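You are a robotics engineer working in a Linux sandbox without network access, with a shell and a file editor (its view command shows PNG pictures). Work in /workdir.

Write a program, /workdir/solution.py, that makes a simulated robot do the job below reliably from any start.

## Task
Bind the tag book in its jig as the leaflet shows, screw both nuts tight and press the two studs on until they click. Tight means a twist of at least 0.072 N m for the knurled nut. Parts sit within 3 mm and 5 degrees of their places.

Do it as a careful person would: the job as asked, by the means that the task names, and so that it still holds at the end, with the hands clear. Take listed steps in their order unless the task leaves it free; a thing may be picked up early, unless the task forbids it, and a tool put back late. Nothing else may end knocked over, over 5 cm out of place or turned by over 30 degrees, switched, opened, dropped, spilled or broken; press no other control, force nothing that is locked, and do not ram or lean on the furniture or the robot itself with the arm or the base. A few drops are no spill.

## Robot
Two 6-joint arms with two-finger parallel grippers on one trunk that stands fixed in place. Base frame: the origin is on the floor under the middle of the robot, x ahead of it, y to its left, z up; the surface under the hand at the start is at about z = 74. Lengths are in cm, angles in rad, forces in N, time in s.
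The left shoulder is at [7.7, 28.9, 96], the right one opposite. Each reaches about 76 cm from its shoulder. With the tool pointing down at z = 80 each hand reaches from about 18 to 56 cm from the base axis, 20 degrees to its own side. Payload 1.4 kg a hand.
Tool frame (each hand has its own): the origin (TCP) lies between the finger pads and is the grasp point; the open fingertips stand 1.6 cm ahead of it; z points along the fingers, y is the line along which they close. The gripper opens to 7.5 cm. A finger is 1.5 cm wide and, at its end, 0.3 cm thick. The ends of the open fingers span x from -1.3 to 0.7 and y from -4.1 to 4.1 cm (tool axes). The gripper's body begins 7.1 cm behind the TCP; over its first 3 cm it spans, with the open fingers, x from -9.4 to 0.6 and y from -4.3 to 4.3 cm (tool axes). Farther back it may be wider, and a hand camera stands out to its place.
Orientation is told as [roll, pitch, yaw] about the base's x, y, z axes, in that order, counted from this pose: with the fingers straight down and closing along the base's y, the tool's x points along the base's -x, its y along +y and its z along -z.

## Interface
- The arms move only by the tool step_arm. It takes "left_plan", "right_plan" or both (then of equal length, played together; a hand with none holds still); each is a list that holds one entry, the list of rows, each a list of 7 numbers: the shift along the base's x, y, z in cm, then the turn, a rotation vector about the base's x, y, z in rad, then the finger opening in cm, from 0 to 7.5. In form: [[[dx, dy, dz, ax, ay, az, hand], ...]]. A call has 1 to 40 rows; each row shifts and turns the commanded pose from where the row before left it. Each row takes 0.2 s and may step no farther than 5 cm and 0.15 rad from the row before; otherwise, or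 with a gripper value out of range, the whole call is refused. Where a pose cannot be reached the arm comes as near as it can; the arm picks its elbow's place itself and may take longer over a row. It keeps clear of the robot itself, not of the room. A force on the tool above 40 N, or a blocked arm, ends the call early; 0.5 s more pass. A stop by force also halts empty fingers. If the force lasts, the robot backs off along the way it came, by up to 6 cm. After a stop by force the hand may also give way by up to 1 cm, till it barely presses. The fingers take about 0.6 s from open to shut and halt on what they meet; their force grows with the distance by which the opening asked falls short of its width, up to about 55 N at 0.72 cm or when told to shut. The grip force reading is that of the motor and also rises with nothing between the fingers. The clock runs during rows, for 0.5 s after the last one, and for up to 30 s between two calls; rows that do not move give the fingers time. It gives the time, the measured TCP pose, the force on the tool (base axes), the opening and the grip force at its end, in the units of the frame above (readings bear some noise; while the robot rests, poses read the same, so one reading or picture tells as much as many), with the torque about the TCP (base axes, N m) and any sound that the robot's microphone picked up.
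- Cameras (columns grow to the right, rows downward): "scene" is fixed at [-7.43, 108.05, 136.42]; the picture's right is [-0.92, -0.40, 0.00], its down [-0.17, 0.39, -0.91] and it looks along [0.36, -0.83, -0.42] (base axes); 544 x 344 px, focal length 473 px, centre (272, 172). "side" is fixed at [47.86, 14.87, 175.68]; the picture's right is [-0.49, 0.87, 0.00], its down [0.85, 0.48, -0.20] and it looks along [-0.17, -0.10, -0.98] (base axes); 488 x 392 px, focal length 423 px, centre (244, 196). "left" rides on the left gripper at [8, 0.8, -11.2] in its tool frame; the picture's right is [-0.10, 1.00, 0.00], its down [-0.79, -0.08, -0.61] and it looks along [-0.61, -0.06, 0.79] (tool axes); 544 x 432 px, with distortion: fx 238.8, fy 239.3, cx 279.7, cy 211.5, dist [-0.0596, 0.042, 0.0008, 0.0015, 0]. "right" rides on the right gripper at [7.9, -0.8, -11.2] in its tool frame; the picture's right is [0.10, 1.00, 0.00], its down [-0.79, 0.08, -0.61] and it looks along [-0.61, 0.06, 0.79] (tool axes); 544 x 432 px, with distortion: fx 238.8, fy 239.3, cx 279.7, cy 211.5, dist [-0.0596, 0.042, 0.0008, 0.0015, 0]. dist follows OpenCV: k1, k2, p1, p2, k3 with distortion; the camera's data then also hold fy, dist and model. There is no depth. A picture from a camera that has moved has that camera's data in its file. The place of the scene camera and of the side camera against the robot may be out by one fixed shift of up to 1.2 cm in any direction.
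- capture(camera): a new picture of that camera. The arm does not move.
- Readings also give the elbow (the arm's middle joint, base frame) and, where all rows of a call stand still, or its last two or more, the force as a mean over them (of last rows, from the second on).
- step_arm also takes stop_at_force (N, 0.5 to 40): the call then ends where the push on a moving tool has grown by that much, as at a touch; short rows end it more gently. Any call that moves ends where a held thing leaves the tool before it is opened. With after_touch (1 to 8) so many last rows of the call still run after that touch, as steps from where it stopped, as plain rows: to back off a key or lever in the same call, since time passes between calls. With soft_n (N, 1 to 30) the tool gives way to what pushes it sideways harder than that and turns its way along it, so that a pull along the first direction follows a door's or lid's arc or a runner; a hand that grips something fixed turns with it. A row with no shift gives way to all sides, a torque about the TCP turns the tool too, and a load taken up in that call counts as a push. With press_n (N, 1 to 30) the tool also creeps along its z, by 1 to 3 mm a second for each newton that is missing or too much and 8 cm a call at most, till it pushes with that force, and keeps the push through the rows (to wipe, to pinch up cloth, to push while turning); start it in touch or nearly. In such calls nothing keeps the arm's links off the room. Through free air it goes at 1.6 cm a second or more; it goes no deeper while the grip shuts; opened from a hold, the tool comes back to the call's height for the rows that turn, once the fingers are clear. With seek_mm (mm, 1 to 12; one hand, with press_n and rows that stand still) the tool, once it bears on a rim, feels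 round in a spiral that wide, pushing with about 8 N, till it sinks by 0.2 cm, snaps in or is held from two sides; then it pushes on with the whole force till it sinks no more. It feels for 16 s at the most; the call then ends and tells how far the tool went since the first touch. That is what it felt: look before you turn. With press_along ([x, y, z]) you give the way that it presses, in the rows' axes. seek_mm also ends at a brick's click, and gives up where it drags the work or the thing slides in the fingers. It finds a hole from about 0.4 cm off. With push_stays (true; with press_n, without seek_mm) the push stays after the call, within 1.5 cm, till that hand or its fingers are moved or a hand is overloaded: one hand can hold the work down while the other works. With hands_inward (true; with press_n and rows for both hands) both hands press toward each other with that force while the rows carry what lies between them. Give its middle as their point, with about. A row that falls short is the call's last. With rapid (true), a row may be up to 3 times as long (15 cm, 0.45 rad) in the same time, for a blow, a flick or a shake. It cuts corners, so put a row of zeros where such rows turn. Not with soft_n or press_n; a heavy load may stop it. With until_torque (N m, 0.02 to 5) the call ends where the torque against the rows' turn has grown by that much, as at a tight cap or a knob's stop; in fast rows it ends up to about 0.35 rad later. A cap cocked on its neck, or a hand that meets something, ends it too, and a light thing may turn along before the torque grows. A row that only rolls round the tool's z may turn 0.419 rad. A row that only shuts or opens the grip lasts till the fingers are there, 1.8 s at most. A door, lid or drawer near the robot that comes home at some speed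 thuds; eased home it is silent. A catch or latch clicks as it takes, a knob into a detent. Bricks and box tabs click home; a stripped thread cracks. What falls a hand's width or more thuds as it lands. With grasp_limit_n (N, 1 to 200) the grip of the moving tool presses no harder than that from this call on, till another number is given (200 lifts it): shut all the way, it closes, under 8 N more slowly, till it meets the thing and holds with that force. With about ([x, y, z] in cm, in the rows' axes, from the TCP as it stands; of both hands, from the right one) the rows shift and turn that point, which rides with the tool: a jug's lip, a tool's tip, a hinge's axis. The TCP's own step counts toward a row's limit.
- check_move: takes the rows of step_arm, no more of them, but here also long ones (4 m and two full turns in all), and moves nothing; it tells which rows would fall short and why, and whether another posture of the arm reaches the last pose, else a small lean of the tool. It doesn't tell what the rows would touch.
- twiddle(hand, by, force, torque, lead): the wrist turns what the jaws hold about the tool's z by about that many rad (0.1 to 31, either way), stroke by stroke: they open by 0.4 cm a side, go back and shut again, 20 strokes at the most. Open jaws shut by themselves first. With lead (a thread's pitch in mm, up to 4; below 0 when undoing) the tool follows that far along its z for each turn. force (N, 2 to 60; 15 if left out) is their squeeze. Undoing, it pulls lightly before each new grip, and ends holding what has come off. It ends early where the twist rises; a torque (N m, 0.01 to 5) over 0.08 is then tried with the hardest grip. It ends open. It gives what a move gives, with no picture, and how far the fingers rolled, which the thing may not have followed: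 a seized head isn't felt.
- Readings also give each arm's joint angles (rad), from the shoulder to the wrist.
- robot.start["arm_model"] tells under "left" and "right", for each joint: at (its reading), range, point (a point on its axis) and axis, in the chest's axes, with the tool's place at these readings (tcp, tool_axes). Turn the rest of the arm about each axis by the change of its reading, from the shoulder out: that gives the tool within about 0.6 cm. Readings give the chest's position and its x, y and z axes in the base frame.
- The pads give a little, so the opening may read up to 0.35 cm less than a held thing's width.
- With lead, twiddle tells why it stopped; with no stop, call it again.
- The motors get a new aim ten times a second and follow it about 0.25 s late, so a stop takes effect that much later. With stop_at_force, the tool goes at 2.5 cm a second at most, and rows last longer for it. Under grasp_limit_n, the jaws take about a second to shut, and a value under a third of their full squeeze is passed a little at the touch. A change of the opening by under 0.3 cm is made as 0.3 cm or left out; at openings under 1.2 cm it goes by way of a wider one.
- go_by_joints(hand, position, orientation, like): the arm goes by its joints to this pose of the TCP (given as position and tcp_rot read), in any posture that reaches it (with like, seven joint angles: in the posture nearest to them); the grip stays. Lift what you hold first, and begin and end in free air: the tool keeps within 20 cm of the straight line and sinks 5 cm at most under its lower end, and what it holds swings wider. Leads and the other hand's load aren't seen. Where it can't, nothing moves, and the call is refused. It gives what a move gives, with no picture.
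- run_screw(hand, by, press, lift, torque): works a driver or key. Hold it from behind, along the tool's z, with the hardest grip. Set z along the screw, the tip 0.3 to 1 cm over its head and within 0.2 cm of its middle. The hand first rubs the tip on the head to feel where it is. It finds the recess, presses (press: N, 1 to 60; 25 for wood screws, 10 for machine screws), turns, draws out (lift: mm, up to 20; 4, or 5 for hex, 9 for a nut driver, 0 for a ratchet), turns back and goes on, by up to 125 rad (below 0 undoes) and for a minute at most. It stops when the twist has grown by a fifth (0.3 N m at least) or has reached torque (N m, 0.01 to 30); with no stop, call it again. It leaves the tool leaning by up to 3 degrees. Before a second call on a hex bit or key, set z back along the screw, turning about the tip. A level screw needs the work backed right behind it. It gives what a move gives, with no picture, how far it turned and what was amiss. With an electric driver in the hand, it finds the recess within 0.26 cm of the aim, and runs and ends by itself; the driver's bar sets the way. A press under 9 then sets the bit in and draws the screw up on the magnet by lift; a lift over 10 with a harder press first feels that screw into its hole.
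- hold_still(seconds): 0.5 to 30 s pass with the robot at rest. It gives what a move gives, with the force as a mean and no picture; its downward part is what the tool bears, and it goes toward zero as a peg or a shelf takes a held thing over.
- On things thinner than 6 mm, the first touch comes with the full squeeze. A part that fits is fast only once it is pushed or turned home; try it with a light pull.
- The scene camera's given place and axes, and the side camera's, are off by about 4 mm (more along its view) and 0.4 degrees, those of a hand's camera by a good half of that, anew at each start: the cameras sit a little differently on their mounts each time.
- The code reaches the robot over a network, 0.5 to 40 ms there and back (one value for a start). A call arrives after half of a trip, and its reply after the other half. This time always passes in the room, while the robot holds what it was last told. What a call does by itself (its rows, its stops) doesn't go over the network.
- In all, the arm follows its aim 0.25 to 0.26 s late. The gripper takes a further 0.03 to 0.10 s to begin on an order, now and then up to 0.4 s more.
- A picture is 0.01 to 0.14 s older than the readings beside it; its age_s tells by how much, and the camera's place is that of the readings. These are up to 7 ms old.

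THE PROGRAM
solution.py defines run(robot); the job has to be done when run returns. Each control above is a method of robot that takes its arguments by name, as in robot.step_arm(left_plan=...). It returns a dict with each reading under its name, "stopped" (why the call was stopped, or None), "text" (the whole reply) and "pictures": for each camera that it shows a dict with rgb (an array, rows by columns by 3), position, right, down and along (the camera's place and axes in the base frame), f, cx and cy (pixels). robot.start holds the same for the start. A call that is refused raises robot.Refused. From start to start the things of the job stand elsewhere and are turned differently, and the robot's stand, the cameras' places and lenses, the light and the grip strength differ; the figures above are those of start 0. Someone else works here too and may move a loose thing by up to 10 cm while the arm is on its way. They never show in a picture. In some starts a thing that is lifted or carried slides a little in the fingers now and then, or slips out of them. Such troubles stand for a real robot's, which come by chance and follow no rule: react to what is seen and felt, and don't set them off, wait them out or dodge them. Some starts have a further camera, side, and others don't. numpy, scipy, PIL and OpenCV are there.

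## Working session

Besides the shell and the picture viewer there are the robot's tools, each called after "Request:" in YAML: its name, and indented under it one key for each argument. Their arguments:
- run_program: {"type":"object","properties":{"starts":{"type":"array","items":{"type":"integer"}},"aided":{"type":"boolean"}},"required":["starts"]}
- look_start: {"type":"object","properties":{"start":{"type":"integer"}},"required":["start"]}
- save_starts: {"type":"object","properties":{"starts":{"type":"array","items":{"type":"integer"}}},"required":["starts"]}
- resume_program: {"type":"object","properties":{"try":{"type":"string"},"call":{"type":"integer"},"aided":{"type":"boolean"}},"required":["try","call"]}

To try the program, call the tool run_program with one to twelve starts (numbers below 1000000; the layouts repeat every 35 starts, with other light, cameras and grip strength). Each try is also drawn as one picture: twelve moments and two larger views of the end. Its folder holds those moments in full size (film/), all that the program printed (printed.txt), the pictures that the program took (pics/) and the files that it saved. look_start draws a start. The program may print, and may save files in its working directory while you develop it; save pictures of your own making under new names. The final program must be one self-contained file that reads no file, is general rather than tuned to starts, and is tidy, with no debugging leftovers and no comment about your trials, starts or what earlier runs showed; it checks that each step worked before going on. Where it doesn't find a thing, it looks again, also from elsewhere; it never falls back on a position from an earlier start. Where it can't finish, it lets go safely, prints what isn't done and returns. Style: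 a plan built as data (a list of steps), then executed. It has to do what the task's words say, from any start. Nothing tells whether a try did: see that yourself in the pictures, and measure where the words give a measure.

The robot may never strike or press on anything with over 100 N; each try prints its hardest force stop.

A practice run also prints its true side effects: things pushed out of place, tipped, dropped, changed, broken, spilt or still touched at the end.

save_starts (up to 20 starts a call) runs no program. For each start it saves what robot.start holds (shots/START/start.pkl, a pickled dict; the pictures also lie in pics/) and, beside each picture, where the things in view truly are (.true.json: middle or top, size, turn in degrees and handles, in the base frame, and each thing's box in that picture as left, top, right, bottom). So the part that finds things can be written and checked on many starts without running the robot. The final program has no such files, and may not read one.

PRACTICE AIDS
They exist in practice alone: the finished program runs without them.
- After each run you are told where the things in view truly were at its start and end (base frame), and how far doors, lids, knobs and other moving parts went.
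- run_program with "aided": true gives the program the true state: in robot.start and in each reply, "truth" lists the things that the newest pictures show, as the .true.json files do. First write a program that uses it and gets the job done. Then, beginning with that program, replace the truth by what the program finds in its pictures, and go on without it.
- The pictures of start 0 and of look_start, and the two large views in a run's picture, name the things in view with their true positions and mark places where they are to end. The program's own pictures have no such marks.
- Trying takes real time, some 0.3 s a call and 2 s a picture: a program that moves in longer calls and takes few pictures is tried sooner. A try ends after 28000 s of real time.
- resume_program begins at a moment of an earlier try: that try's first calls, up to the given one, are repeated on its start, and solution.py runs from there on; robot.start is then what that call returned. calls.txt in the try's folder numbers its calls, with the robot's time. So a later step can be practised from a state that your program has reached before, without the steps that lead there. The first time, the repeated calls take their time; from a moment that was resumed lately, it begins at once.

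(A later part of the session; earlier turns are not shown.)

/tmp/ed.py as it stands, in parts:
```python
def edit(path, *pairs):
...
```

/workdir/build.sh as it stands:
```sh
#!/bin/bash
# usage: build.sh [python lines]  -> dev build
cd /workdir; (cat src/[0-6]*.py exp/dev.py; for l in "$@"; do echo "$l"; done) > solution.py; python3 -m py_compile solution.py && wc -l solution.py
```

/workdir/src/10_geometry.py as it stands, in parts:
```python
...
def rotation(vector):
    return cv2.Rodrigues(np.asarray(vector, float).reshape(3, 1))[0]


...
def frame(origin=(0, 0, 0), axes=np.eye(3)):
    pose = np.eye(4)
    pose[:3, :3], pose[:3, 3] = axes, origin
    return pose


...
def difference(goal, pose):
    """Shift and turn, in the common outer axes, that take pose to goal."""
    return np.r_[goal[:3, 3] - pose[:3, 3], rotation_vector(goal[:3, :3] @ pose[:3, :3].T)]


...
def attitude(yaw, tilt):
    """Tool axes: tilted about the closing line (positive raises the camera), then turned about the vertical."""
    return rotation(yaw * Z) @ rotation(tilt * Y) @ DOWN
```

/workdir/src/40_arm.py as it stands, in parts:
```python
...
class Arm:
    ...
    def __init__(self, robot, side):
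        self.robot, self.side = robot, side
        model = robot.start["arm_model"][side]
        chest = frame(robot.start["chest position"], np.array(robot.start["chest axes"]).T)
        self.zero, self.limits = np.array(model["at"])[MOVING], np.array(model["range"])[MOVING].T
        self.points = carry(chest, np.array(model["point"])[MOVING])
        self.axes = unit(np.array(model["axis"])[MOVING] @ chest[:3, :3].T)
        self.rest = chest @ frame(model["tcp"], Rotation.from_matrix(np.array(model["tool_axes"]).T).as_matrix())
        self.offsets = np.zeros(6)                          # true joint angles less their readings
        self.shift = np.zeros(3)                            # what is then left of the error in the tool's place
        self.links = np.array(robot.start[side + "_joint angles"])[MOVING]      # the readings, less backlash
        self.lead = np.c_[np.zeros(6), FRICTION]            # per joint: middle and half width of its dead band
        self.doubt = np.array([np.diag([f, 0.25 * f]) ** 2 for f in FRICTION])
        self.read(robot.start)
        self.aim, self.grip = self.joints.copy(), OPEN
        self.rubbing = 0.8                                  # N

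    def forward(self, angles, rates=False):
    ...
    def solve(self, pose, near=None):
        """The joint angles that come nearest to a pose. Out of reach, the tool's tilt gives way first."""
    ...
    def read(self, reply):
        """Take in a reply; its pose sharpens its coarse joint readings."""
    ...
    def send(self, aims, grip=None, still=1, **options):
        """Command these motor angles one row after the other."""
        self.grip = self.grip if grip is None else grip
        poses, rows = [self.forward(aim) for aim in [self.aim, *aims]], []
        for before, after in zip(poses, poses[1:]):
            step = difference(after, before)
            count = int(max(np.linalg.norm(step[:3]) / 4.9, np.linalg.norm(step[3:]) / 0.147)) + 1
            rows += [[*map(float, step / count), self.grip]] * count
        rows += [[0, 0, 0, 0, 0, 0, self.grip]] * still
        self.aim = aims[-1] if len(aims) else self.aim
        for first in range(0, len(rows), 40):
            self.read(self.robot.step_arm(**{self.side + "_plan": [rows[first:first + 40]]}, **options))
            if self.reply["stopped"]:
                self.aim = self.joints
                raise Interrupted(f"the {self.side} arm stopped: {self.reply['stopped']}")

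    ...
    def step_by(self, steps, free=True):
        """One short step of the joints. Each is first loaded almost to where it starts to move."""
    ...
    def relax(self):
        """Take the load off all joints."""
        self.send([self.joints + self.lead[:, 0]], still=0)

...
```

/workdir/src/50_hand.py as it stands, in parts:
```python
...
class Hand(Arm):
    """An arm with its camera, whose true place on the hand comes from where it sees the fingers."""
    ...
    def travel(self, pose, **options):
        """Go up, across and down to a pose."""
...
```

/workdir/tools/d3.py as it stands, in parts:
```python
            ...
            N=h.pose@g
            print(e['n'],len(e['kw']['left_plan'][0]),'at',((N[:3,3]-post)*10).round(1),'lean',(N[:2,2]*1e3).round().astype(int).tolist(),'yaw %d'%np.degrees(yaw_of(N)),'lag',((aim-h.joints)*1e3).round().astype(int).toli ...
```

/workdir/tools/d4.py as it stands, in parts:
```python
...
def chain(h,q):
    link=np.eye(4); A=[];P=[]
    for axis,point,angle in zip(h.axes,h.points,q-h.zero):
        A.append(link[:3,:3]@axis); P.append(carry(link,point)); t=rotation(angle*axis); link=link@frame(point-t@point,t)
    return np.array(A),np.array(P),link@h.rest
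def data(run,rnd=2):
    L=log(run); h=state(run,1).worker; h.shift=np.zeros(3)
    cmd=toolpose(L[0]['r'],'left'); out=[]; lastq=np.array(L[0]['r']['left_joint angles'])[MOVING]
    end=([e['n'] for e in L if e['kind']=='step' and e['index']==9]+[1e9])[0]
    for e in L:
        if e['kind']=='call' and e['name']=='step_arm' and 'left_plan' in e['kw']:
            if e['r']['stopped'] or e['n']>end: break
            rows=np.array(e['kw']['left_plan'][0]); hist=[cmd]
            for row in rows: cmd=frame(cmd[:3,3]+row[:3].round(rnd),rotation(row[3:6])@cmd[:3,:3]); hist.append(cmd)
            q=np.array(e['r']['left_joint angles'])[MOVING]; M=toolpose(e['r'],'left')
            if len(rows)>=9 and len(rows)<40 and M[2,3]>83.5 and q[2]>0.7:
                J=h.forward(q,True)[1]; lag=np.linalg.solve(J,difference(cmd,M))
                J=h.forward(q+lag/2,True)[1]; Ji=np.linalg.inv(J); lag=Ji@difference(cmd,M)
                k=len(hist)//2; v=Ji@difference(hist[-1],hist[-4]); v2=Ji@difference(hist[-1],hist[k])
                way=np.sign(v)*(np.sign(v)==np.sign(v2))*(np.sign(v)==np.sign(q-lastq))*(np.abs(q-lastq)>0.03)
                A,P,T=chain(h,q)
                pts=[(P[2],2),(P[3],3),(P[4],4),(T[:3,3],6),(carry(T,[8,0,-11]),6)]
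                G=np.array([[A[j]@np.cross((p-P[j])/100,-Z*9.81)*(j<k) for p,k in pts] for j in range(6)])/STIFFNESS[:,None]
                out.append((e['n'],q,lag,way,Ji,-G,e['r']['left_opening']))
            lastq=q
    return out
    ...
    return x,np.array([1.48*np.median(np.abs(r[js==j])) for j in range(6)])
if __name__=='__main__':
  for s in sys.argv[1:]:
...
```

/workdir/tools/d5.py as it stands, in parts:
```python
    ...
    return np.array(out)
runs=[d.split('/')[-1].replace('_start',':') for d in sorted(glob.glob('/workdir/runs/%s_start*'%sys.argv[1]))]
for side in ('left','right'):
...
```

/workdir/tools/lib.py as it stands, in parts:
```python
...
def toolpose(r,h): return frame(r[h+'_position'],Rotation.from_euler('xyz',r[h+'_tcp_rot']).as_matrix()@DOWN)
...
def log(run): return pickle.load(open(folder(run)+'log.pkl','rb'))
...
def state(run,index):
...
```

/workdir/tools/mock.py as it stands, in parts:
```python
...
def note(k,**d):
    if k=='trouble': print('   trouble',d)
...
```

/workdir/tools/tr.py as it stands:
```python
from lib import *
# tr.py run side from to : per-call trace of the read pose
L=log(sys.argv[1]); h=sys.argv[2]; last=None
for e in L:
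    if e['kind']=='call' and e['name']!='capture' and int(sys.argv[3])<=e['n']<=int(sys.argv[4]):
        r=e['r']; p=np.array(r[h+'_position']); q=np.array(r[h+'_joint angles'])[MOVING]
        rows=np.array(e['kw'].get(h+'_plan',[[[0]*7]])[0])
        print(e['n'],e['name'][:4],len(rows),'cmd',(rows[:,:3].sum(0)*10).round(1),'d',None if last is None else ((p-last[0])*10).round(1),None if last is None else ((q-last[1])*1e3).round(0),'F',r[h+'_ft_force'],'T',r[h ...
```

```bash
cd /workdir/tools; python ev.py 024:44 25 75 | cut -c1-230; python tr.py 024:44 left 48 74 | cut -c1-200
```

```text
== 25 thread the first spacer bar
  28 fit_loose spacer bar 1.00/56 1.00 [54.68, 26.42, 74.23] [-10, -2, -5, 3, -2, 0]
  37 take_hold SPACER 0.91/51  [54.43, 26.4, 74.26] [-2, 0, 0, 0, 0, -3]
  44 take_hold SPACER 0.91/51  [54.38, 26.42, 74.25] [0, 0, 0, 0, 0, 3]
  49 take_hold SPACER 0.89/50  [54.36, 26.39, 74.27] [0, 0, 0, 0, 0, -1]
  52 check_load SPACER 0.95/42  [55.26, 26.44, 83.52] [0, 0, 0, 7, -1, 4]
  55 check_load SPACER 0.93/41  [55.64, 0.56, 81.18] [0, 0, 0, 4, -1, 2]
  55 line_up JIG 0.86/299  [57.61, -0.21, 75.57] [5, -2, 2, 35, 29, 7]
  56 STOP stopped in row 4 (left hand): the force on the tool passed its limit at 40 N (the readings are from after the stop); the commanded pose is now the measured one None
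  56 trouble {'wall': '1798339543.9137006', 'cpu': '22.045150924', 'text': 'the left arm stopped: stopped in row 4 (left hand): the force on the tool passed its limit at 40 N (the readings are from after the stop); the commanded p
  71 inspect JIG 0.34/148  [57.82, -0.03, 75.11] [7, 0, -3, -13, 1, 21]
  72 STOP stopped in row 6 (left hand): the force on the tool passed its limit at 40 N (the readings are from after the stop); the commanded pose is now the measured one None
  72 trouble {'wall': '1798339574.3380532', 'cpu': '22.638855619', 'text': 'the left arm stopped: stopped in row 6 (left hand): the force on the tool passed its limit at 40 N (the readings are from after the stop); the commanded p
  73 STOP stopped in row 1 (left hand): the force on the tool passed its limit at 40 N (the readings are from after the stop); the commanded pose is now the measured one None
  73 trouble {'wall': '1798339575.1849353', 'cpu': '22.641830271', 'text': 'the left arm stopped: stopped in row 1 (left hand): the force on the tool passed its limit at 40 N (the readings are from after the stop); the commanded p
  74 STOP stopped in row 1 (left hand): the force on the tool passed its limit at 40 N (the readings are from after the stop); the commanded pose is now the measured one None
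  74 trouble {'wall': '1798339576.7017946', 'cpu': '22.645493692', 'text': 'the left arm stopped: stopped in row 1 (left hand): the force on the tool passed its limit at 40 N (the readings are from after the stop); the commanded p
  75 STOP stopped in row 1 (left hand): the force on the tool passed its limit at 40 N (the readings are from after the stop); the commanded pose is now the measured one None
  75 trouble {'wall': '1798339577.8804517', 'cpu': '22.648228532', 'text': 'the left arm stopped: stopped in row 1 (left hand): the force on the tool passed its limit at 40 N (the readings are from after the stop); the commanded p
== 75 end
48 step 8 cmd [-10.9  -1.3 -27.9] d None None F [-8.5, -1.6, 2.6] T [0.02, 0.03, 0.05] 7.5  
50 step 5 cmd [0 0 0] d [ 0.4 -1.   0.2] [ 2.  2. -2.  2.  0.  2.] F [-3.1, -0.6, 2.5] T [0.08, 0.08, -0.03] 5.5  
51 step 8 cmd [  5.9   0.9 121.5] d [-1.   0.1 93.3] [   0. -147. -101.  232.    0.    0.] F [0.0, -0.6, -3.6] T [-0.02, -0.05, 0.03] 5.5  
53 step 12 cmd [   8.8 -274.7  -22.2] d [  22.6 -275.8    3.4] [ 515.  299. -553.   42.   19.  560.] F [-17.8, 6.2, -2.6] T [-0.23, -0.42, -0.09] 5.5  
54 step 4 cmd [-4.2 -2.4  8.4] d [-20.1   7.5 -20.7] [ 0. -7. 70. 45. -1.  5.] F [9.3, -2.5, -1.5] T [0.05, 0.1, -0.01] 5.5  
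56 step 5 cmd [10.9 -2.3 10.6] d [-1.   1.2 -0.3] [ -7.   2.   5.   5. -26.  11.] F [-10.8, 4.1, -2.5] T [0.12, 0.07, 0.03] 5.5 stopped in row 4 (left hand): the force on the tool passed its limit at 
57 step 1 cmd [-7.6  2.9  7.2] d [-4.8  1.5  8.5] [  0. -34.  35.   9.   0.   0.] F [13.5, -3.7, -1.3] T [-0.04, 0.12, 0.01] 5.5  
58 step 3 cmd [0 0 0] d [-1.1  0.4 -1.4] [ 0. -1.  9. -2.  0.  0.] F [11.6, -4.2, -0.3] T [-0.03, 0.13, -0.03] 5.5  
59 step 3 cmd [-8.6  3.2 10. ] d [-7.4  2.9  6.9] [  0. -11. -16.  56.   0.   0.] F [12.9, -3.7, -1.4] T [-0.15, 0.04, 0.02] 5.5  
60 step 10 cmd [-95.4 -77.7  21.1] d [-92.8 -78.6  26.9] [ 213. -385.  640. -399.   27.  -26.] F [10.7, -5.4, -0.7] T [-0.01, 0.13, 0.05] 5.5  
61 step 13 cmd [  -1.1    6.  -126.8] d [   1.3    2.6 -103.6] [  -6.  160.  133. -278.   -1.    8.] F [0.1, -0.3, 3.5] T [0.12, -0.01, -0.01] 5.5  
62 step 8 cmd [15.2 -8.8 -3.4] d [ 7.9 -3.8 -9.9] [ -1.  47. -45. -10.  -2.   0.] F [-9.1, 4.2, 3.0] T [0.16, -0.02, -0.02] 5.5  
63 step 1 cmd [-0.4  0.5 10.4] d [0.2 0.  1.1] [ 0. -1. -2.  3.  0. -1.] F [-3.8, 2.2, -0.4] T [0.03, 0.01, 0.03] 5.5  
64 step 4 cmd [0. 0. 0.] d [ 0.2 -0.1  0.2] [0. 0. 0. 0. 0. 0.] F [-1.5, -0.1, 0.1] T [0.03, 0.02, 0.02] 6.99  
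65 step 8 cmd [  1.7  -1.1 113.2] d [ 0.7 -0.2 94.9] [   0. -154. -108.  251.    0.   -2.] F [-1.0, -0.1, -4.2] T [-0.04, -0.05, 0.0] 6.99  
66 step 1 cmd [0 0 0] d [-0.2  0.1  0.1] [ 0.  0. -2.  2.  0.  0.] F [-0.7, 0.5, -4.0] T [-0.03, -0.06, -0.01] 6.99  
67 step 1 cmd [0 0 0] d [ 0.1 -0.1  0.3] [-2.  0.  0.  0.  0.  0.] F [-0.9, 1.1, -3.3] T [-0.04, -0.05, 0.0] 6.99  
68 step 1 cmd [0 0 0] d [0.  0.2 0.3] [0. 0. 0. 0. 0. 0.] F [0.3, -0.3, -3.7] T [-0.05, -0.06, 0.02] 6.99  
69 step 1 cmd [0 0 0] d [ 0.1 -0.1  0.3] [0. 0. 0. 0. 0. 0.] F [-0.8, 0.3, -4.0] T [-0.05, -0.06, -0.02] 6.99  
70 step 13 cmd [106.3  77.8 -34.5] d [108.5  71.6  -6.9] [-199.  370. -693.  353.    9.   14.] F [-11.3, 3.8, 0.2] T [-0.14, -0.07, -0.06] 7.5  
72 step 21 cmd [-176.9   10.4  180.5] d [-27.  -11.9 -17.9] [  49.    3.   33.   14.   56. -173.] F [6.6, -3.1, 0.6] T [0.15, -0.03, -0.03] 7.5 stopped in row 6 (left hand): the force on the tool pass
73 step 1 cmd [-2.5  1.3 -6.9] d [ -6.3   2.1 -25.7] [ -2.  48.   0.   8. -13.  21.] F [11.6, -4.7, -2.2] T [0.0, 0.08, 0.03] 7.5 stopped in row 1 (left hand): the force on the tool passed its limit a
74 step 1 cmd [-2.7  1.4 -6.7] d [ -3.3   1.  -18.3] [ -2.  34.   7. -14. -10.   0.] F [8.4, -3.6, -3.0] T [-0.02, 0.04, 0.0] 7.5 stopped in row 1 (left hand): the force on the tool passed its limit a
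```

```bash
cd /workdir/tools; ls ../runs/024_start44/film ../runs/024_start44/pics | head -60 | tr '\n' ' '; python - <<'EOF'
from lib import *
L=log('024:44')
for e in L:
    if e['kind']=='call' and e['n'] in (53,54,56,70,72,73): r=e['r']; print(e['n'],r['left_position'],r['left_tcp_rot'],r['left_joint angles'],r['left_elbow'])
    if e['kind']=='adjust': print(e['side'],e['misfit'],e['offsets'],e['jig'][:3,3])
EOF
```

```text
../runs/024_start44/film: 00_0s.png 01_15s.png 02_26s.png 03_42s.png 04_59s.png 05_72s.png 06_78s.png 07_90s.png 08_101s.png 09_114s.png 10_129s.png 11_139s.png  ../runs/024_start44/pics: 000_left.json 000_left.png 000_right.json 000_right.png 000_scene.json 000_scene.png 000_side.json 000_side.png 002_right.json 002_right.png 005_right.json 005_right.png 007_right.json 007_right.png 010_right.json 010_right.png 013_right.json 013_right.png 016_right.json 016_right.png 020_left.json 020_left.png 023_left.json 023_left.png 025_left.json 025_left.png 028_left.json 028_left.png 030_left.json 030_left.png 033_left.json 033_left.png 037_left.json 037_left.png 049_left.json 049_left.png 057_left.json 057_left.png 064_left.json 064_left.png 067_left.json 067_left.png 071_left.json 071_left.png 090_left.json right 0.21446984779448747 [ 0.     0.008  0.009  0.019  0.008 -0.006] [56.727  2.429 75.4  ]
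right 0.6517475746005543 [ 0.001  0.034 -0.002  0.008  0.007  0.038] [57.308  1.858 75.4  ]
right 0.7349029715853131 [ 0.     0.032 -0.049  0.056  0.007  0.032] [57.253  1.89  75.4  ]
right 0.9091462829360134 [ 0.     0.028 -0.049  0.061  0.004  0.029] [57.202  1.923 75.4  ]
left 0.5038716802515615 [ 0.     0.017  0.017  0.034  0.01  -0.009] [56.498 -0.708 75.4  ]
left 0.928791580964267 [0.001 0.042 0.018 0.024 0.015 0.026] [56.954 -0.056 75.4  ]
left 1.0931689697364184 [0.001 0.042 0.025 0.022 0.017 0.024] [57.109 -0.046 75.4  ]
53 [58.02, -0.01, 86.76] [-0.147, 0.405, 1.484] [0.365, 1.255, 0.0, 0.433, 1.187, 1.23, 1.925] [31.28, 20.31, 104.21]
54 [56.01, 0.74, 84.69] [-0.033, 0.375, 1.531] [0.365, 1.248, 0.0, 0.503, 1.232, 1.229, 1.93] [31.31, 20.31, 104.4]
56 [55.91, 0.86, 84.66] [-0.007, 0.396, 1.555] [0.358, 1.25, 0.0, 0.508, 1.237, 1.203, 1.941] [31.28, 20.5, 104.3]
70 [57.18, 0.5, 86.43] [-0.098, 0.388, 1.513] [0.363, 1.241, 0.0, 0.459, 1.222, 1.236, 1.934] [31.19, 20.4, 104.5]
72 [54.48, -0.69, 84.64] [-0.121, 0.303, 1.306] [0.412, 1.244, 0.0, 0.492, 1.236, 1.292, 1.761] [30.7, 19.22, 104.5]
73 [53.85, -0.48, 82.07] [-0.052, 0.307, 1.347] [0.41, 1.292, 0.0, 0.492, 1.244, 1.279, 1.782] [31.1, 19.1, 103.3]
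```

View /workdir/runs/024_start44/film.png

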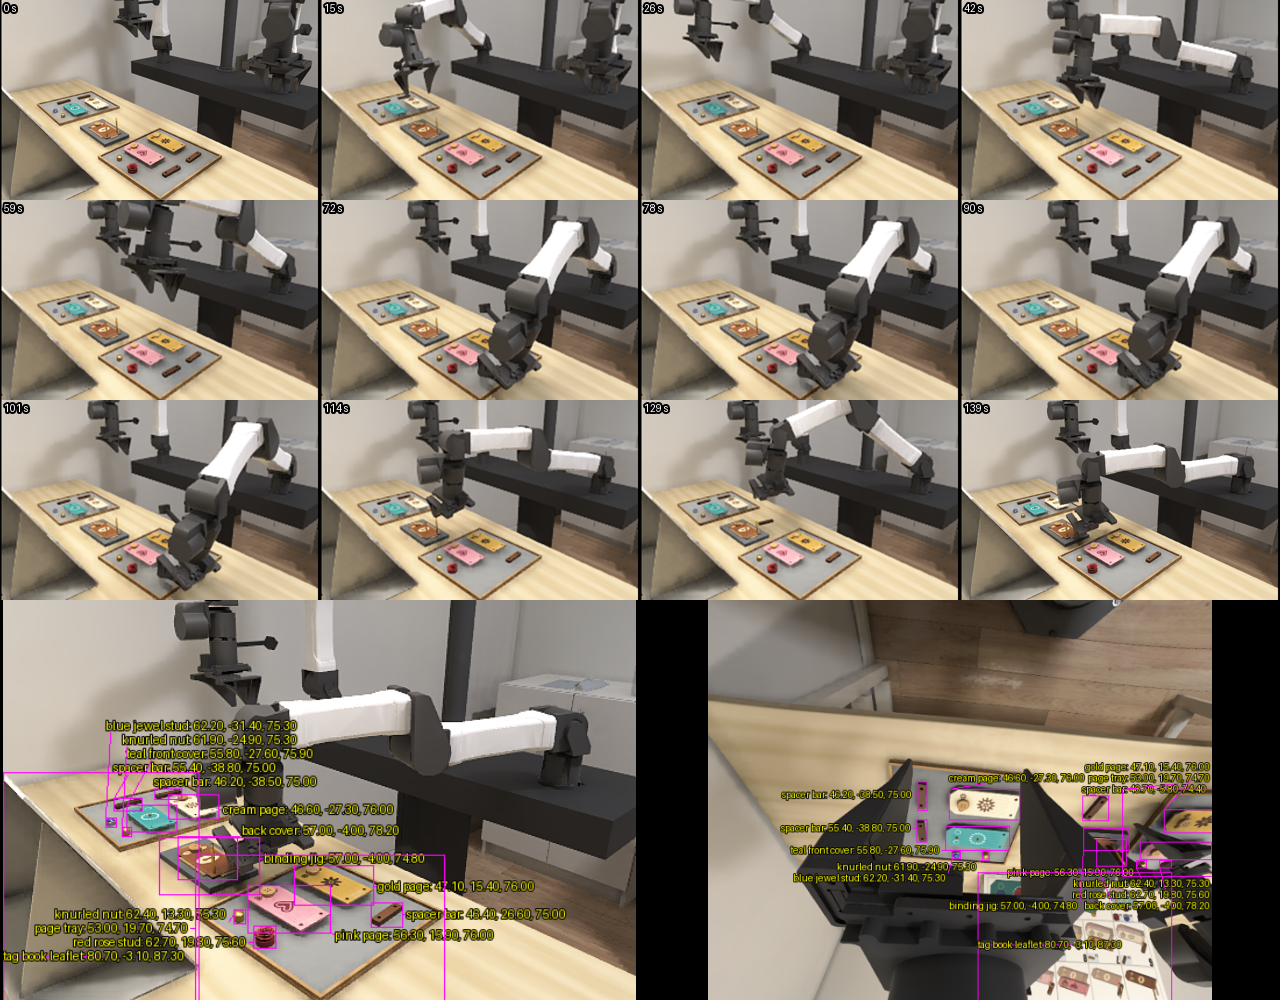

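```bash
cd /workdir/tools; cat > d6.py <<'EOF'
from lib import *
from d4 import chain
np.set_printoptions(precision=2)
h=state('024:44',1).worker
print(h.limits); 
qs=np.arange(0,1.3,.05)
print([(round(q,2),round(np.linalg.norm(chain(h,np.array([0,1,q,1,1.57,0]))[1][3]-chain(h,np.array([0,1,q,1,1.57,0]))[1][1]),2)) for q in qs])
A,P,T=chain(h,np.array([0,1,1,1,1.57,0])); print(P,T[:3,3],A)
D=[]
for d in sorted(glob.glob('/workdir/runs/02[0-4]_start*')):
    run=d.split('/')[-1].replace('_start',':')
    try: L=log(run)
    except: continue
    for e in L:
        if e['kind']=='call' and e['name']=='step_arm':
            for s in ('left','right'):
                if s+'_plan' in e['kw']:
                    r=e['r']; D.append((r[s+'_joint angles'][3],np.linalg.norm(r[s+'_ft_force'])))
                    if r['stopped'] and '40 N' in r['stopped']: print(run,e['n'],s,r[s+'_joint angles'][3],r[s+'_position'],end=' | ')
D=np.array(D); print()
for a in np.arange(.3,1.3,.1):
    f=D[(D[:,0]>=a)&(D[:,0]<a+.1),1]
    if len(f): print('%.1f'%a,len(f),np.percentile(f,[50,90,99,100]).round())
EOF
python d6.py
```

```text
[[-2.58 -1.54  0.03 -1.54  0.03 -2.06]
 [ 3.02  2.06  3.05  1.54  3.11  2.06]]
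[(np.float64(0.0), np.float64(51.25)), (np.float64(0.05), np.float64(51.39)), (np.float64(0.1), np.float64(51.5)), (np.float64(0.15), np.float64(51.57)), (np.float64(0.2), np.float64(51.62)), (np.float64(0.25), np.float64(51.63)), (np.float64(0.3), np.float64(51.6)), (np.float64(0.35), np.float64(51.55)), (np.float64(0.4), np.float64(51.46)), (np.float64(0.45), np.float64(51.34)), (np.float64(0.5), np.float64(51.19)), (np.float64(0.55), np.float64(51.01)), (np.float64(0.6), np.float64(50.79)), (np.float64(0.65), np.float64(50.55)), (np.float64(0.7), np.float64(50.27)), (np.float64(0.75), np.float64(49.96)), (np.float64(0.8), np.float64(49.62)), (np.float64(0.85), np.float64(49.25)), (np.float64(0.9), np.float64(48.84)), (np.float64(0.95), np.float64(48.41)), (np.float64(1.0), np.float64(47.95)), (np.float64(1.05), np.float64(47.45)), (np.float64(1.1), np.float64(46.93)), (np.float64(1.15), np.float64(46.38)), (np.float64(1.2), np.float64(45.8)), (np.float64(1.25), np.float64(45.19))]
[[  5.99  30.02  91.91]
 [  7.99  30.02  96.  ]
 [ 30.21  30.01 110.26]
 [ 54.98  30.02 105.52]
 [ 59.94  30.02  98.75]
 [ 56.52  30.01  94.7 ]] [54.02 30.01 81.11] [[ 0.    0.   -1.  ]
 [ 0.    1.    0.  ]
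 [ 0.    1.   -0.  ]
 [ 0.    1.   -0.  ]
 [ 0.99  0.    0.14]
 [-0.14  0.    0.99]]
022:0 149 left 2.023 [35.6, 9.27, 75.59] | 024:35 882 left 0.812 [67.88, 1.07, 77.84] | 024:35 883 left 0.6 [67.47, 0.17, 75.39] | 024:44 56 left 0.508 [55.91, 0.86, 84.66] | 024:44 72 left 0.492 [54.48, -0.69, 84.64] | 024:44 73 left 0.492 [53.85, -0.48, 82.07] | 024:44 74 left 0.499 [53.52, -0.38, 80.24] | 024:44 75 left 0.49 [53.4, -0.34, 79.83] | 
0.3 141 [ 5.  7. 10. 10.]
0.4 308 [ 7. 12. 14. 19.]
0.5 649 [ 7. 14. 16. 17.]
0.6 933 [ 7. 15. 16. 21.]
0.7 730 [ 7. 14. 16. 17.]
0.8 704 [ 8. 14. 15. 16.]
0.9 522 [ 7. 13. 14. 15.]
1.0 601 [ 7. 12. 14. 26.]
1.1 855 [ 5. 11. 13. 20.]
1.2 596 [ 5. 10. 12. 12.]
```

```bash
cd /workdir/tools; python ev.py 024:2 26 70 | cut -c1-170; python tr.py 024:2 left 27 47 | cut -c1-160; python - <<'EOF'
from lib import *
for r,a,b in (('024:2',27,47),('024:38',178,290)):
  print([(e['n'],e['r']['left_joint angles'][3],e['r']['left_joint angles'][4]) for e in log(r) if e['kind']=='call' and a<=e['n']<=b and e['n']%4==0])
EOF
python ev.py 024:38 178 284 | cut -c1-170
```

```text
== 26 thread the first spacer bar
  29 fit_loose spacer bar 0.87/68 1.00 [55.38, 37.66, 74.56] [3, 1, 2, 3, 0, -9]
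  34 take_hold SPACER 0.92/72  [55.23, 37.66, 74.6] [2, 0, 0, 0, 0, 1]
  40 take_hold SPACER 0.96/75  [55.22, 37.67, 74.59] [0, 0, 0, 0, 0, 1]
  45 take_hold SPACER 0.87/68  [55.23, 37.67, 74.58] [0, 0, 0, 0, 0, 0]
  46 trouble {'wall': '1798339540.8839746', 'cpu': '21.49323057', 'text': 'the spacer bar is not held as it should be'}
  57 inspect JIG 0.98/419  [57.22, 6.51, 75.49] [-2, -1, 1, 2, -15, 0]
  57 inspect SPACER 0.40/31  [57.26, 6.63, 75.87] [0, 1, 0, -38, 3, -15]
  57 inspect SPACER 0.46/36  [57.22, 6.56, 76.39] [0, 0, 2, -11, 0, 2]
  57 inspect SPACER 0.42/33  [57.21, 6.56, 76.52] [0, 0, 0, -10, 0, 2]
  57 inspect SPACER 0.40/31  [57.2, 6.55, 76.75] [0, 0, 0, -8, 1, -2]
  57 inspect SPACER 0.36/28  [57.2, 6.53, 76.96] [0, 0, -1, -6, 1, -6]
  57 inspect SPACER 0.42/33  [57.31, 6.56, 77.54] [1, 1, 2, -13, 6, 17]
  57 inspect SPACER 0.45/35  [57.23, 6.55, 77.88] [0, 0, 2, -8, 1, 8]
  57 inspect SPACER 0.44/34  [57.24, 6.54, 78.08] [1, 0, 1, -5, 3, 9]
  57 inspect SPACER 0.42/33  [57.11, 6.51, 78.55] [-1, 0, 3, -1, -4, 0]
  57 inspect SPACER 0.46/36  [57.13, 6.5, 78.75] [0, 0, 2, 1, -2, 3]
  57 inspect SPACER 0.46/36  [57.11, 6.49, 78.95] [-1, 0, 1, 2, -3, 3]
  57 inspect SPACER 0.42/33  [57.12, 6.48, 79.1] [0, 0, -1, 5, -2, 7]
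  57 inspect SPACER 0.40/31  [57.17, 6.46, 79.45] [0, 0, 0, 10, -1, 1]
  57 inspect SPACER 0.45/35  [57.17, 6.46, 79.59] [0, 0, -2, 10, 1, 4]
  57 inspect SPACER 0.49/38  [57.19, 6.43, 79.94] [0, -1, -1, 18, 0, 0]
  57 inspect SPACER 0.46/36  [57.12, 6.41, 80.39] [0, -1, 0, 26, -1, -2]
  57 inspect SPACER 0.46/36  [57.12, 6.4, 80.48] [0, -1, -2, 26, 0, -2]
  57 inspect SPACER 0.46/36  [57.12, 6.4, 80.58] [0, -1, -4, 26, 0, -1]
  57 CONFIRM spacer bar [  0.1   0.5   5.  -10.7   0.2   1.9] [0.98, 0.46]
27 step 20 cmd [  71.    91.6 -109. ] d None None F [-14.3, 4.1, 0.5] T [-0.1, 0.01, 0.06] 7.49  
28 step 9 cmd [ -3.2  -1.2 -66.1] d [  2.9  -1.1 -61.7] [   6.   94.   66. -150.   12.  -12.] F [-2.8, 1.2, 1.7] T [-0.09, 0.03, 0.08] 7.49  
30 step 5 cmd [ -4.2  -1.4 -22.3] d [ -2.4  -1.1 -20. ] [   3.  -16.  112. -121.    7.   -7.] F [-0.6, 0.4, 3.3] T [-0.07, 0.02, 0.04] 7.49  
31 step 6 cmd [ 2.  -3.5 -3.6] d [-0.7 -0.6 -5.6] [ 2. 14. -4. -1. -2. -2.] F [-6.0, 1.2, 3.3] T [0.09, 0.02, 0.02] 7.49  
32 step 6 cmd [ 0.5 -0.3 -0.3] d [ 1.7 -0.7 -0.5] [  0.   0.   2. -11.  -2.   2.] F [-2.9, 1.0, 2.1] T [0.1, 0.07, -0.03] 7.49  
33 step 6 cmd [-0.8  3.5  1.1] d [-0.1  0.3 -0.1] [ 0.  2. -4.  2.  2.  0.] F [-7.9, 1.3, 2.7] T [-0.04, -0.01, -0.03] 7.49  
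35 step 3 cmd [-0.9  3.9 22.6] d [-6.1  3.2  0.8] [-5. -5.  9. 22. -2.  2.] F [9.5, -2.3, -3.7] T [0.08, -0.01, -0.06] 7.49  
36 step 6 cmd [ 5.9 -0.6  2.5] d [ 0.4 -0.5  0.9] [ 0. -2. -3.  2. -5.  7.] F [5.8, -2.0, -3.1] T [0.08, 0.05, -0.04] 7.49  
37 step 6 cmd [2.  2.6 2.6] d [1.3 0.  0.2] [ 0.  0. -2. -5.  2.  2.] F [2.8, -0.7, -3.0] T [-0.08, 0.08, -0.03] 7.49  
38 step 6 cmd [2.8 0.1 0.2] d [ 3.5 -0.2  0.7] [  0.  -3.   3. -19.   0.  -4.] F [9.7, -2.4, -3.5] T [-0.11, 0.03, 0.08] 7.49  
39 step 7 cmd [ -9.9  -3.1 -25.1] d [-0.2 -1.  -1. ] [ 1.  3. -3.  3.  0.  0.] F [-5.1, 0.7, 2.8] T [-0.04, 0.04, 0.01] 7.49  
41 step 3 cmd [ 7.7  1.  30.1] d [-3.2  0.2  3. ] [ 0. -3.  0. 21.  0. -2.] F [3.1, -0.9, -3.0] T [-0.07, -0.09, 0.11] 7.49  
42 step 6 cmd [ 7.  -0.4 -0.2] d [5.4 0.3 1.5] [  0.   0.  -7. -17.   3.   0.] F [3.2, -1.3, -3.2] T [-0.09, 0.01, 0.05] 7.49  
43 step 6 cmd [-4.2  0.4  0.3] d [-0.8  0.1  0.2] [-1. -2.  0.  3.  2. -1.] F [4.4, -1.8, -3.2] T [-0.11, -0.07, 0.04] 7.49  
44 step 10 cmd [-11.2  -1.1 -30.7] d [-1.  -0.8 -2.4] [ 3.  7.  0.  2. -2.  0.] F [-7.3, 1.2, 2.5] T [-0.03, 0.07, -0.03] 7.49  
46 step 5 cmd [0 0 0] d [-0.8  1.3  0. ] [-2.  2. -4.  7.  6.  1.] F [-9.4, 2.6, 2.9] T [0.02, -0.02, 0.02] 0.0  
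47 step 1 cmd [ 5.5 -0.3 15.9] d [1.6 0.  2.3] [  0.   0. -10.   5.   1.   0.] F [-1.2, 0.9, -0.3] T [-0.01, -0.03, 0.01] 0.0  
  178 inspect JIG 1.00/292  [56.99, 0.6, 75.37] [-1, -2, 0, 3, 5, -3]
  178 inspect PAGE 0.93/164  [57.03, 0.56, 76.7] [0, 0, 1, 0, 6, 12]
  178 inspect PAGE 0.93/164  [57.03, 0.56, 76.72] [0, 0, -1, 2, 7, 12]
  178 inspect PAGE 0.93/165  [57.03, 0.56, 76.75] [0, 0, -4, 5, 8, 12]
  178 CONFIRM pink page [ 0.5 -0.4  1.3 -0.4  6.  11.5] [1.0, 0.93]
== 178 thread the second spacer bar
  181 fit_loose spacer bar 0.95/53 1.00 [56.47, 31.78, 74.48] [-4, -2, 2, 2, -2, 5]
  187 take_hold SPACER 0.88/49  [56.37, 31.75, 74.44] [-1, 0, 0, 0, 0, -4]
  196 take_hold SPACER 0.84/47  [56.36, 31.75, 74.45] [0, 0, 0, 0, 0, 2]
  199 check_load SPACER 0.89/39  [57.22, 31.86, 83.95] [0, 0, 0, 4, 0, -4]
  202 check_load SPACER 0.82/36  [57.26, 0.81, 82.89] [0, 0, 1, 0, 0, 0]
  202 line_up JIG 0.86/210  [57.13, 0.69, 75.42] [1, 1, 1, -1, 0, 4]
  204 check_load SPACER 0.91/40  [57.62, 0.62, 82.84] [0, 0, 0, 3, 0, -2]
  204 line_up JIG 0.86/208  [57.06, 0.68, 75.3] [-1, 0, -1, 0, 1, -1]
  206 check_load SPACER 0.91/40  [56.98, 0.92, 81.45] [0, 0, 0, 2, 0, 1]
  206 line_up JIG 0.94/214  [56.91, 0.38, 75.37] [-2, -3, 1, -3, -5, -4]
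  218 PECK spacer bar True calls 12 rubs 1 [ -0.2   8.6  -5.8 -44.2  41.7  14.7]
  241 PECK spacer bar False calls 23 rubs 12 [  -0.6    3.4   18.3 -731.5  172.5   -0.9]
  246 check_load SPACER 0.82/36  [56.52, 0.01, 81.43] [0, 0, 0, 1, -1, 4]
  246 line_up JIG 0.95/225  [57.13, 0.42, 75.25] [2, 0, -1, 4, 5, 5]
  248 check_load SPACER 0.95/42  [57.07, -0.01, 81.3] [0, 0, 0, 1, 0, -2]
  248 line_up JIG 0.86/206  [57.12, 0.5, 75.16] [0, 1, -1, 8, 3, 0]
  250 check_load SPACER 0.95/42  [57.28, 0.53, 81.29] [0, 0, 0, 3, 0, -1]
  250 line_up JIG 0.83/172  [57.19, 0.52, 75.25] [1, 0, 1, -2, -2, 2]
  258 PECK spacer bar False calls 8 rubs 3 [  1.3  -2.3   1.7 -30.5 -13.5  -1.3]
  260 check_load SPACER 0.93/41  [57.37, 0.27, 81.29] [0, 0, -1, -6, 0, 1]
  260 line_up JIG 0.85/203  [57.07, 0.29, 75.28] [-1, -2, 0, -3, 1, -4]
  268 PECK spacer bar True calls 8 rubs 0 [ -4.8   0.4  -7.1 -65.3   6.6   3.5]
  275 PECK spacer bar True calls 7 rubs 0 [ -6.1   1.1 -16.6 -67.2  -6.2   1.5]
  282 inspect JIG 0.87/247  [56.73, 0.4, 75.32] [-3, 1, 0, -6, 0, 32]
  282 inspect SPACER 0.45/25  [56.58, 0.42, 76.55] [-1, 0, -3, -2, -6, -7]
  282 inspect SPACER 0.38/21  [56.66, 0.37, 77.19] [-1, 0, 1, 10, -4, 0]
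  282 inspect SPACER 0.34/19  [56.56, 0.39, 77.51] [-2, 0, 1, 7, -6, -21]
  282 CONFIRM spacer bar [-1.5  0.1 -2.6 -2.3 -5.8 -7.1] [0.87, 0.45]
  282 trouble {'wall': '1798340274.1829114', 'cpu': '26.693862622', 'text': 'the spacer bar does not sit where it should'}Traceback (most recent call last):
  File "<stdin>", line 3, in <module>
KeyError: 'left_joint angles'
```

```bash
cd /workdir/tools; cat > d7.py <<'EOF'
from lib import *
from d4 import chain
np.set_printoptions(precision=2)
def steps(run,side='left'):
    L=log(run); j=state(run,1); h=j.worker if side=='left' else j.helper; h.shift=np.zeros(3); h.read(L[0]['r'])
    cmd=toolpose(L[0]['r'],side); out=[]; lastq=h.joints.copy(); lastaim=lastq
    end=([e['n'] for e in L if e['kind']=='step' and e['index']==9]+[1e9])[0]
    for e in L:
        if e['kind']=='call' and e['name']=='step_arm' and side+'_plan' in e['kw']:
            if e['n']>end or e['r']['stopped']: break
            rows=np.array(e['kw'][side+'_plan'][0])
            for row in rows: cmd=frame(cmd[:3,3]+row[:3].round(2),rotation(row[3:6])@cmd[:3,:3])
            h.read(e['r']); q=h.joints.copy(); M=toolpose(e['r'],side)
            J=h.forward(q,True)[1]; lag=np.linalg.solve(J,difference(cmd,M)); lag=np.linalg.solve(h.forward(q+np.clip(lag,-.1,.1)/2,True)[1],difference(cmd,M))
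            A,P,T=chain(h,q)
            out.append(dict(n=e['n'],rows=len(rows),q=q,dq=q-lastq,lag=lag,da=q+lag-lastaim,z=M[2,3],r=[np.linalg.norm((p-P[1])[:2]) for p in (P[2],P[3],T[:3,3])],still=not rows[-1,:6].any()))
            lastq,lastaim=q,q+lag
    return out
if __name__=='__main__':
  runs=[d.split('/')[-1].replace('_start',':') for d in sorted(glob.glob('/workdir/runs/%s_start*'%sys.argv[1]))]
  S=[steps(r) for r in runs]
  X=np.array([[1,*s['r'],np.sign(s['dq'][1]),s['lag'][1]*np.sign(s['dq'][1])*1e3] for D in S for s in D if abs(s['dq'][1])>.03 and s['z']>83 and s['still'] and s['lag'][1]*s['dq'][1]>0 and s['q'][2]>.6 and s['rows']<12])
  for c in ([0,1,4],[0,2,4],[0,3,4],[0,1,2,3,4]):
    x=least_squares(lambda x:(X[:,c]@x-X[:,-1])/3,np.zeros(len(c)),loss='soft_l1').x; print(c,x,len(X),1.48*np.median(abs(X[:,c]@x-X[:,-1])))
  for j in (1,3,4,5):
    same=[];opp=[];small=[];big=[]
    for D in S:
        prev=None
        for s in D:
            w=np.sign(s['dq'][j])
            if abs(s['dq'][j])>.003 and s['da'][j]*w>0 and s['rows']==6 and s['q'][2]>.6:
                v=s['lag'][j]*w*1e3; small.append(v)
                if prev and s['n']-prev[0]<4: (same if w==prev[1] else opp).append((prev[2],v,abs(s['dq'][j])*1e3,abs(s['da'][j])*1e3))
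                prev=(s['n'],w,v)
    for name,a in (('same',same),('opp',opp)):
        a=np.array(a); a=a[(a[:,:2].max(1)<45)&(a[:,:2].min(1)>-5)]
        print(j,name,len(a),'mean',a[:,1].mean().round(1),'sd',a[:,1].std().round(1),'corr',np.corrcoef(a[:,0],a[:,1])[0,1].round(2),'sd diff',(a[:,1]-a[:,0]).std().round(1),'slope on dq',np.polyfit(a[:,2],a[:,1],1))
EOF
python d7.py 024
```

```text
[0, 1, 4] [13.05  0.67 -2.98] 230 3.435116666876904
[0, 2, 4] [-0.08  0.59 -3.02] 230 3.3462576412234046
[0, 3, 4] [ 3.31  0.49 -2.84] 230 3.27836351869115
[0, 1, 2, 3, 4] [30.28  1.42 -0.88  0.15 -2.84] 230 3.374775676782255
1 same 14 mean 19.7 sd 6.1 corr 0.44 sd diff 5.5 slope on dq [ 0.3  16.86]
1 opp 4 mean 24.5 sd 4.5 corr -0.71 sd diff 5.9 slope on dq [ 0.1 20.7]
3 same 199 mean 11.9 sd 6.9 corr 0.65 sd diff 5.6 slope on dq [-0.24 14.05]
3 opp 87 mean 10.3 sd 5.7 corr -0.31 sd diff 9.9 slope on dq [ 0.   10.34]
4 same 25 mean 13.8 sd 9.0 corr 0.98 sd diff 1.9 slope on dq [-0.92 18.88]
4 opp 20 mean 8.8 sd 3.4 corr -0.32 sd diff 4.6 slope on dq [0.13 8.17]
5 same 10 mean 6.1 sd 3.6 corr 0.85 sd diff 1.9 slope on dq [-0.03  6.28]
5 opp 12 mean 7.8 sd 3.6 corr -0.65 sd diff 6.8 slope on dq [-0.08  8.2 ]
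```

```bash
cd /workdir; cp -r src old/src024; cat tools/ed.py; python - <<'EOF'
import sys; sys.path.insert(0,'tools')
from ed import edit
edit('src/40_arm.py',
("""            step = difference(after, before)
            count = int(max(np.linalg.norm(step[:3]) / 4.9, np.linalg.norm(step[3:]) / 0.147)) + 1
            rows += [[*map(float, step / count), self.grip]] * count
""","""            step = difference(after, before) + self.owed
            count = int(max(np.linalg.norm(step[:3]) / 4.9, np.linalg.norm(step[3:]) / 0.147)) + 1
            row = np.r_[(step[:3] / count).round(2), (step[3:] / count).round(4)]
            self.owed = step - count * row
            rows += [[*row.tolist(), self.grip]] * count
"""),
("""                self.aim = self.joints
""","""                self.aim, self.owed = self.joints, np.zeros(6)
"""),
("""        self.rubbing = 0.8 ""","""        self.owed = np.zeros(6)                             # the robot takes rows in whole tenths of a millimetre
        self.rubbing = 0.8 """))
EOF
cat > exp/e31.py <<'EOF'
def main(robot):
    h=Hand(robot,'left'); rng=np.random.default_rng(1); D=[]
    h.learn=lambda *a:None
    for pos,yaw,tilt in (([42,6,86],-1.57,-.35),([52,6,86],-1.57,-.35),([57,1,86],-1.57,-.5),([53,6,86],-.5,-.35)):
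        T=frame(pos,attitude(yaw,tilt)); h.travel(T); D.append(('go',h.aim.copy(),h.joints.copy(),None))
        for k in range(36):
            st=np.zeros(6); js=[3,4,5] if k%4 else [1]
            st[js]=rng.choice([-1,1],len(js))*rng.choice([.002,.004,.008,.016],len(js))
            h.step_by(st); D.append(('step',h.aim.copy(),h.joints.copy(),st))
            if k%9==8: h.send([],still=3); D.append(('still',h.aim.copy(),h.joints.copy(),None))
            if k%12==11: h.relax(); D.append(('relax',h.aim.copy(),h.joints.copy(),None))
    note('data',D=D)
EOF
./build.sh "$(cat exp/e31.py)"
```

```text
def edit(path, *pairs):
    path='/workdir/src/'+path if '/' not in path else path
    s=open(path).read()
    for old,new in pairs:
        if isinstance(old,tuple):
            a=s.index(old[0]); b=s.index(old[1],a+1) if old[1] else len(s); s=s[:a]+new+s[b:]
        else:
            assert s.count(old)==1,(s.count(old),old); s=s.replace(old,new)
    open(path,'w').write(s)
1562 solution.py
```

Request:
run_program:
  starts: [35,2]

```text
start 35: the program ran to its end; ended at 289 s after 176 calls; force stops 0; side effects: none; picture: runs/026_start35/film.png
truly, at the start (base frame, cm): spacer bar middle [46.1, 40.1, 75.0], turned -91.0 degrees; pink page middle [46.7, 29.0, 76.0], turned -87.0 degrees; spacer bar middle [34.5, -25.5, 75.0], turned -105.0 degrees; cream page middle [37.2, -14.6, 76.0], turned -104.0 degrees; spacer bar middle [36.9, 39.6, 75.0], turned -85.0 degrees; gold page middle [37.6, 28.4, 76.0], turned -87.0 degrees; spacer bar middle [43.4, -27.7, 75.0], turned -99.0 degrees; teal front cover middle [46.1, -16.8, 75.9], turned -104.0 degrees; knurled nut middle [52.9, 26.3, 75.3], turned -87.0 degrees; knurled nut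 middle [52.6, -15.3, 75.3], turned -104.0 degrees; red rose stud middle [53.2, 32.9, 75.6], turned -87.0 degrees; blue jewel stud middle [51.6, -21.8, 75.3], turned -104.0 degrees; back cover middle [47.0, 6.0, 78.2], turned -90.0 degrees; binding jig middle [47.0, 6.0, 74.8], turned -90.0 degrees; page tray middle [43.5, 32.8, 74.7], turned -87.0 degrees; cover tray middle [42.2, -20.0, 74.7], turned -104.0 degrees
truly, at the end (base frame, cm): spacer bar middle [46.1, 40.1, 75.0], turned -91.0 degrees; pink page middle [46.7, 29.0, 76.0], turned -87.0 degrees; spacer bar middle [34.5, -25.5, 75.0], turned -105.0 degrees; cream page middle [37.2, -14.6, 76.0], turned -104.0 degrees; spacer bar middle [36.9, 39.6, 75.0], turned -85.0 degrees; gold page middle [37.6, 28.4, 76.0], turned -87.0 degrees; spacer bar middle [43.4, -27.7, 75.0], turned -99.0 degrees; teal front cover middle [46.1, -16.8, 75.9], turned -104.0 degrees; knurled nut middle [52.9, 26.3, 75.3], turned -87.0 degrees; knurled nut middle [52.6, -15.3, 75.3], turned -104.0 degrees; red rose stud middle [53.2, 32.9, 75.6], turned -87.0 degrees; blue jewel stud middle [51.6, -21.8, 75.3], turned -104.0 degrees; back cover middle [47.0, 6.0, 78.2], turned -90.0 degrees; binding jig middle [47.0, 6.0, 74.8], turned -90.0 degrees; tag book leaflet middle [69.4, 4.5, 87.3], turned -91.0 degrees; cover tray middle [42.2, -20.0, 74.7], turned -104.0 degrees
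260 s

start 2: the program ran to its end; ended at 178 s after 107 calls; force stops 0; side effects: none; picture: runs/026_start2/film.png
truly, at the start (base frame, cm): spacer bar middle [55.3, 37.1, 75.0], turned -90.0 degrees; pink page middle [56.0, 25.9, 76.0], turned -86.0 degrees; spacer bar middle [45.4, -32.4, 75.0], turned -97.0 degrees; cream page middle [46.6, -21.3, 76.0], turned -96.0 degrees; spacer bar middle [46.1, 36.5, 75.0], turned -84.0 degrees; gold page middle [46.9, 25.3, 76.0], turned -86.0 degrees; spacer bar middle [54.5, -33.4, 75.0], turned -91.0 degrees; teal front cover middle [55.7, -22.3, 75.9], turned -96.0 degrees; knurled nut middle [62.2, 23.3, 75.3], turned -86.0 degrees; knurled nut middle [62.0, -19.9, 75.3], turned -96.0 degrees; red rose stud middle [62.5, 29.9, 75.6], turned -86.0 degrees; blue jewel stud middle [61.8, -26.4, 75.3], turned -96.0 degrees; cover tray middle [52.3, -25.9, 74.7], turned -96.0 degrees; back cover middle [57.0, 1.0, 78.2], turned -90.0 degrees; binding jig middle [57.0, 1.0, 74.8], turned -90.0 degrees; page tray middle [52.8, 29.7, 74.7], turned -86.0 degrees
truly, at the end (base frame, cm): spacer bar middle [55.3, 37.1, 75.0], turned -90.0 degrees; pink page middle [56.0, 25.9, 76.0], turned -86.0 degrees; spacer bar middle [45.4, -32.4, 75.0], turned -97.0 degrees; cream page middle [46.6, -21.3, 76.0], turned -96.0 degrees; spacer bar middle [46.1, 36.5, 75.0], turned -84.0 degrees; gold page middle [46.9, 25.3, 76.0], turned -86.0 degrees; spacer bar middle [54.5, -33.4, 75.0], turned -91.0 degrees; teal front cover middle [55.7, -22.3, 75.9], turned -96.0 degrees; knurled nut middle [62.2, 23.3, 75.3], turned -86.0 degrees; knurled nut middle [62.0, -19.9, 75.3], turned -96.0 degrees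; red rose stud middle [62.5, 29.9, 75.6], turned -86.0 degrees; blue jewel stud middle [61.8, -26.4, 75.3], turned -96.0 degrees; back cover middle [57.0, 1.0, 78.2], turned -90.0 degrees; binding jig middle [57.0, 1.0, 74.8], turned -90.0 degrees; page tray middle [52.8, 29.7, 74.7], turned -86.0 degrees; cover tray middle [52.3, -25.9, 74.7], turned -96.0 degrees
[] 107 ^^^^^^^^^^^^^^^^^^^^^^^^^^^^^^^^^^^^^^^^
  File "solution.py", line 643, in send
    raise Interrupted(f"the {self.side} arm stopped: {self.reply['stopped']}")
<run_path>.Interrupted: the left arm stopped: stopped in row 6 (left hand): the arm was blocked; the commanded pose is now the measured one

160 s
```

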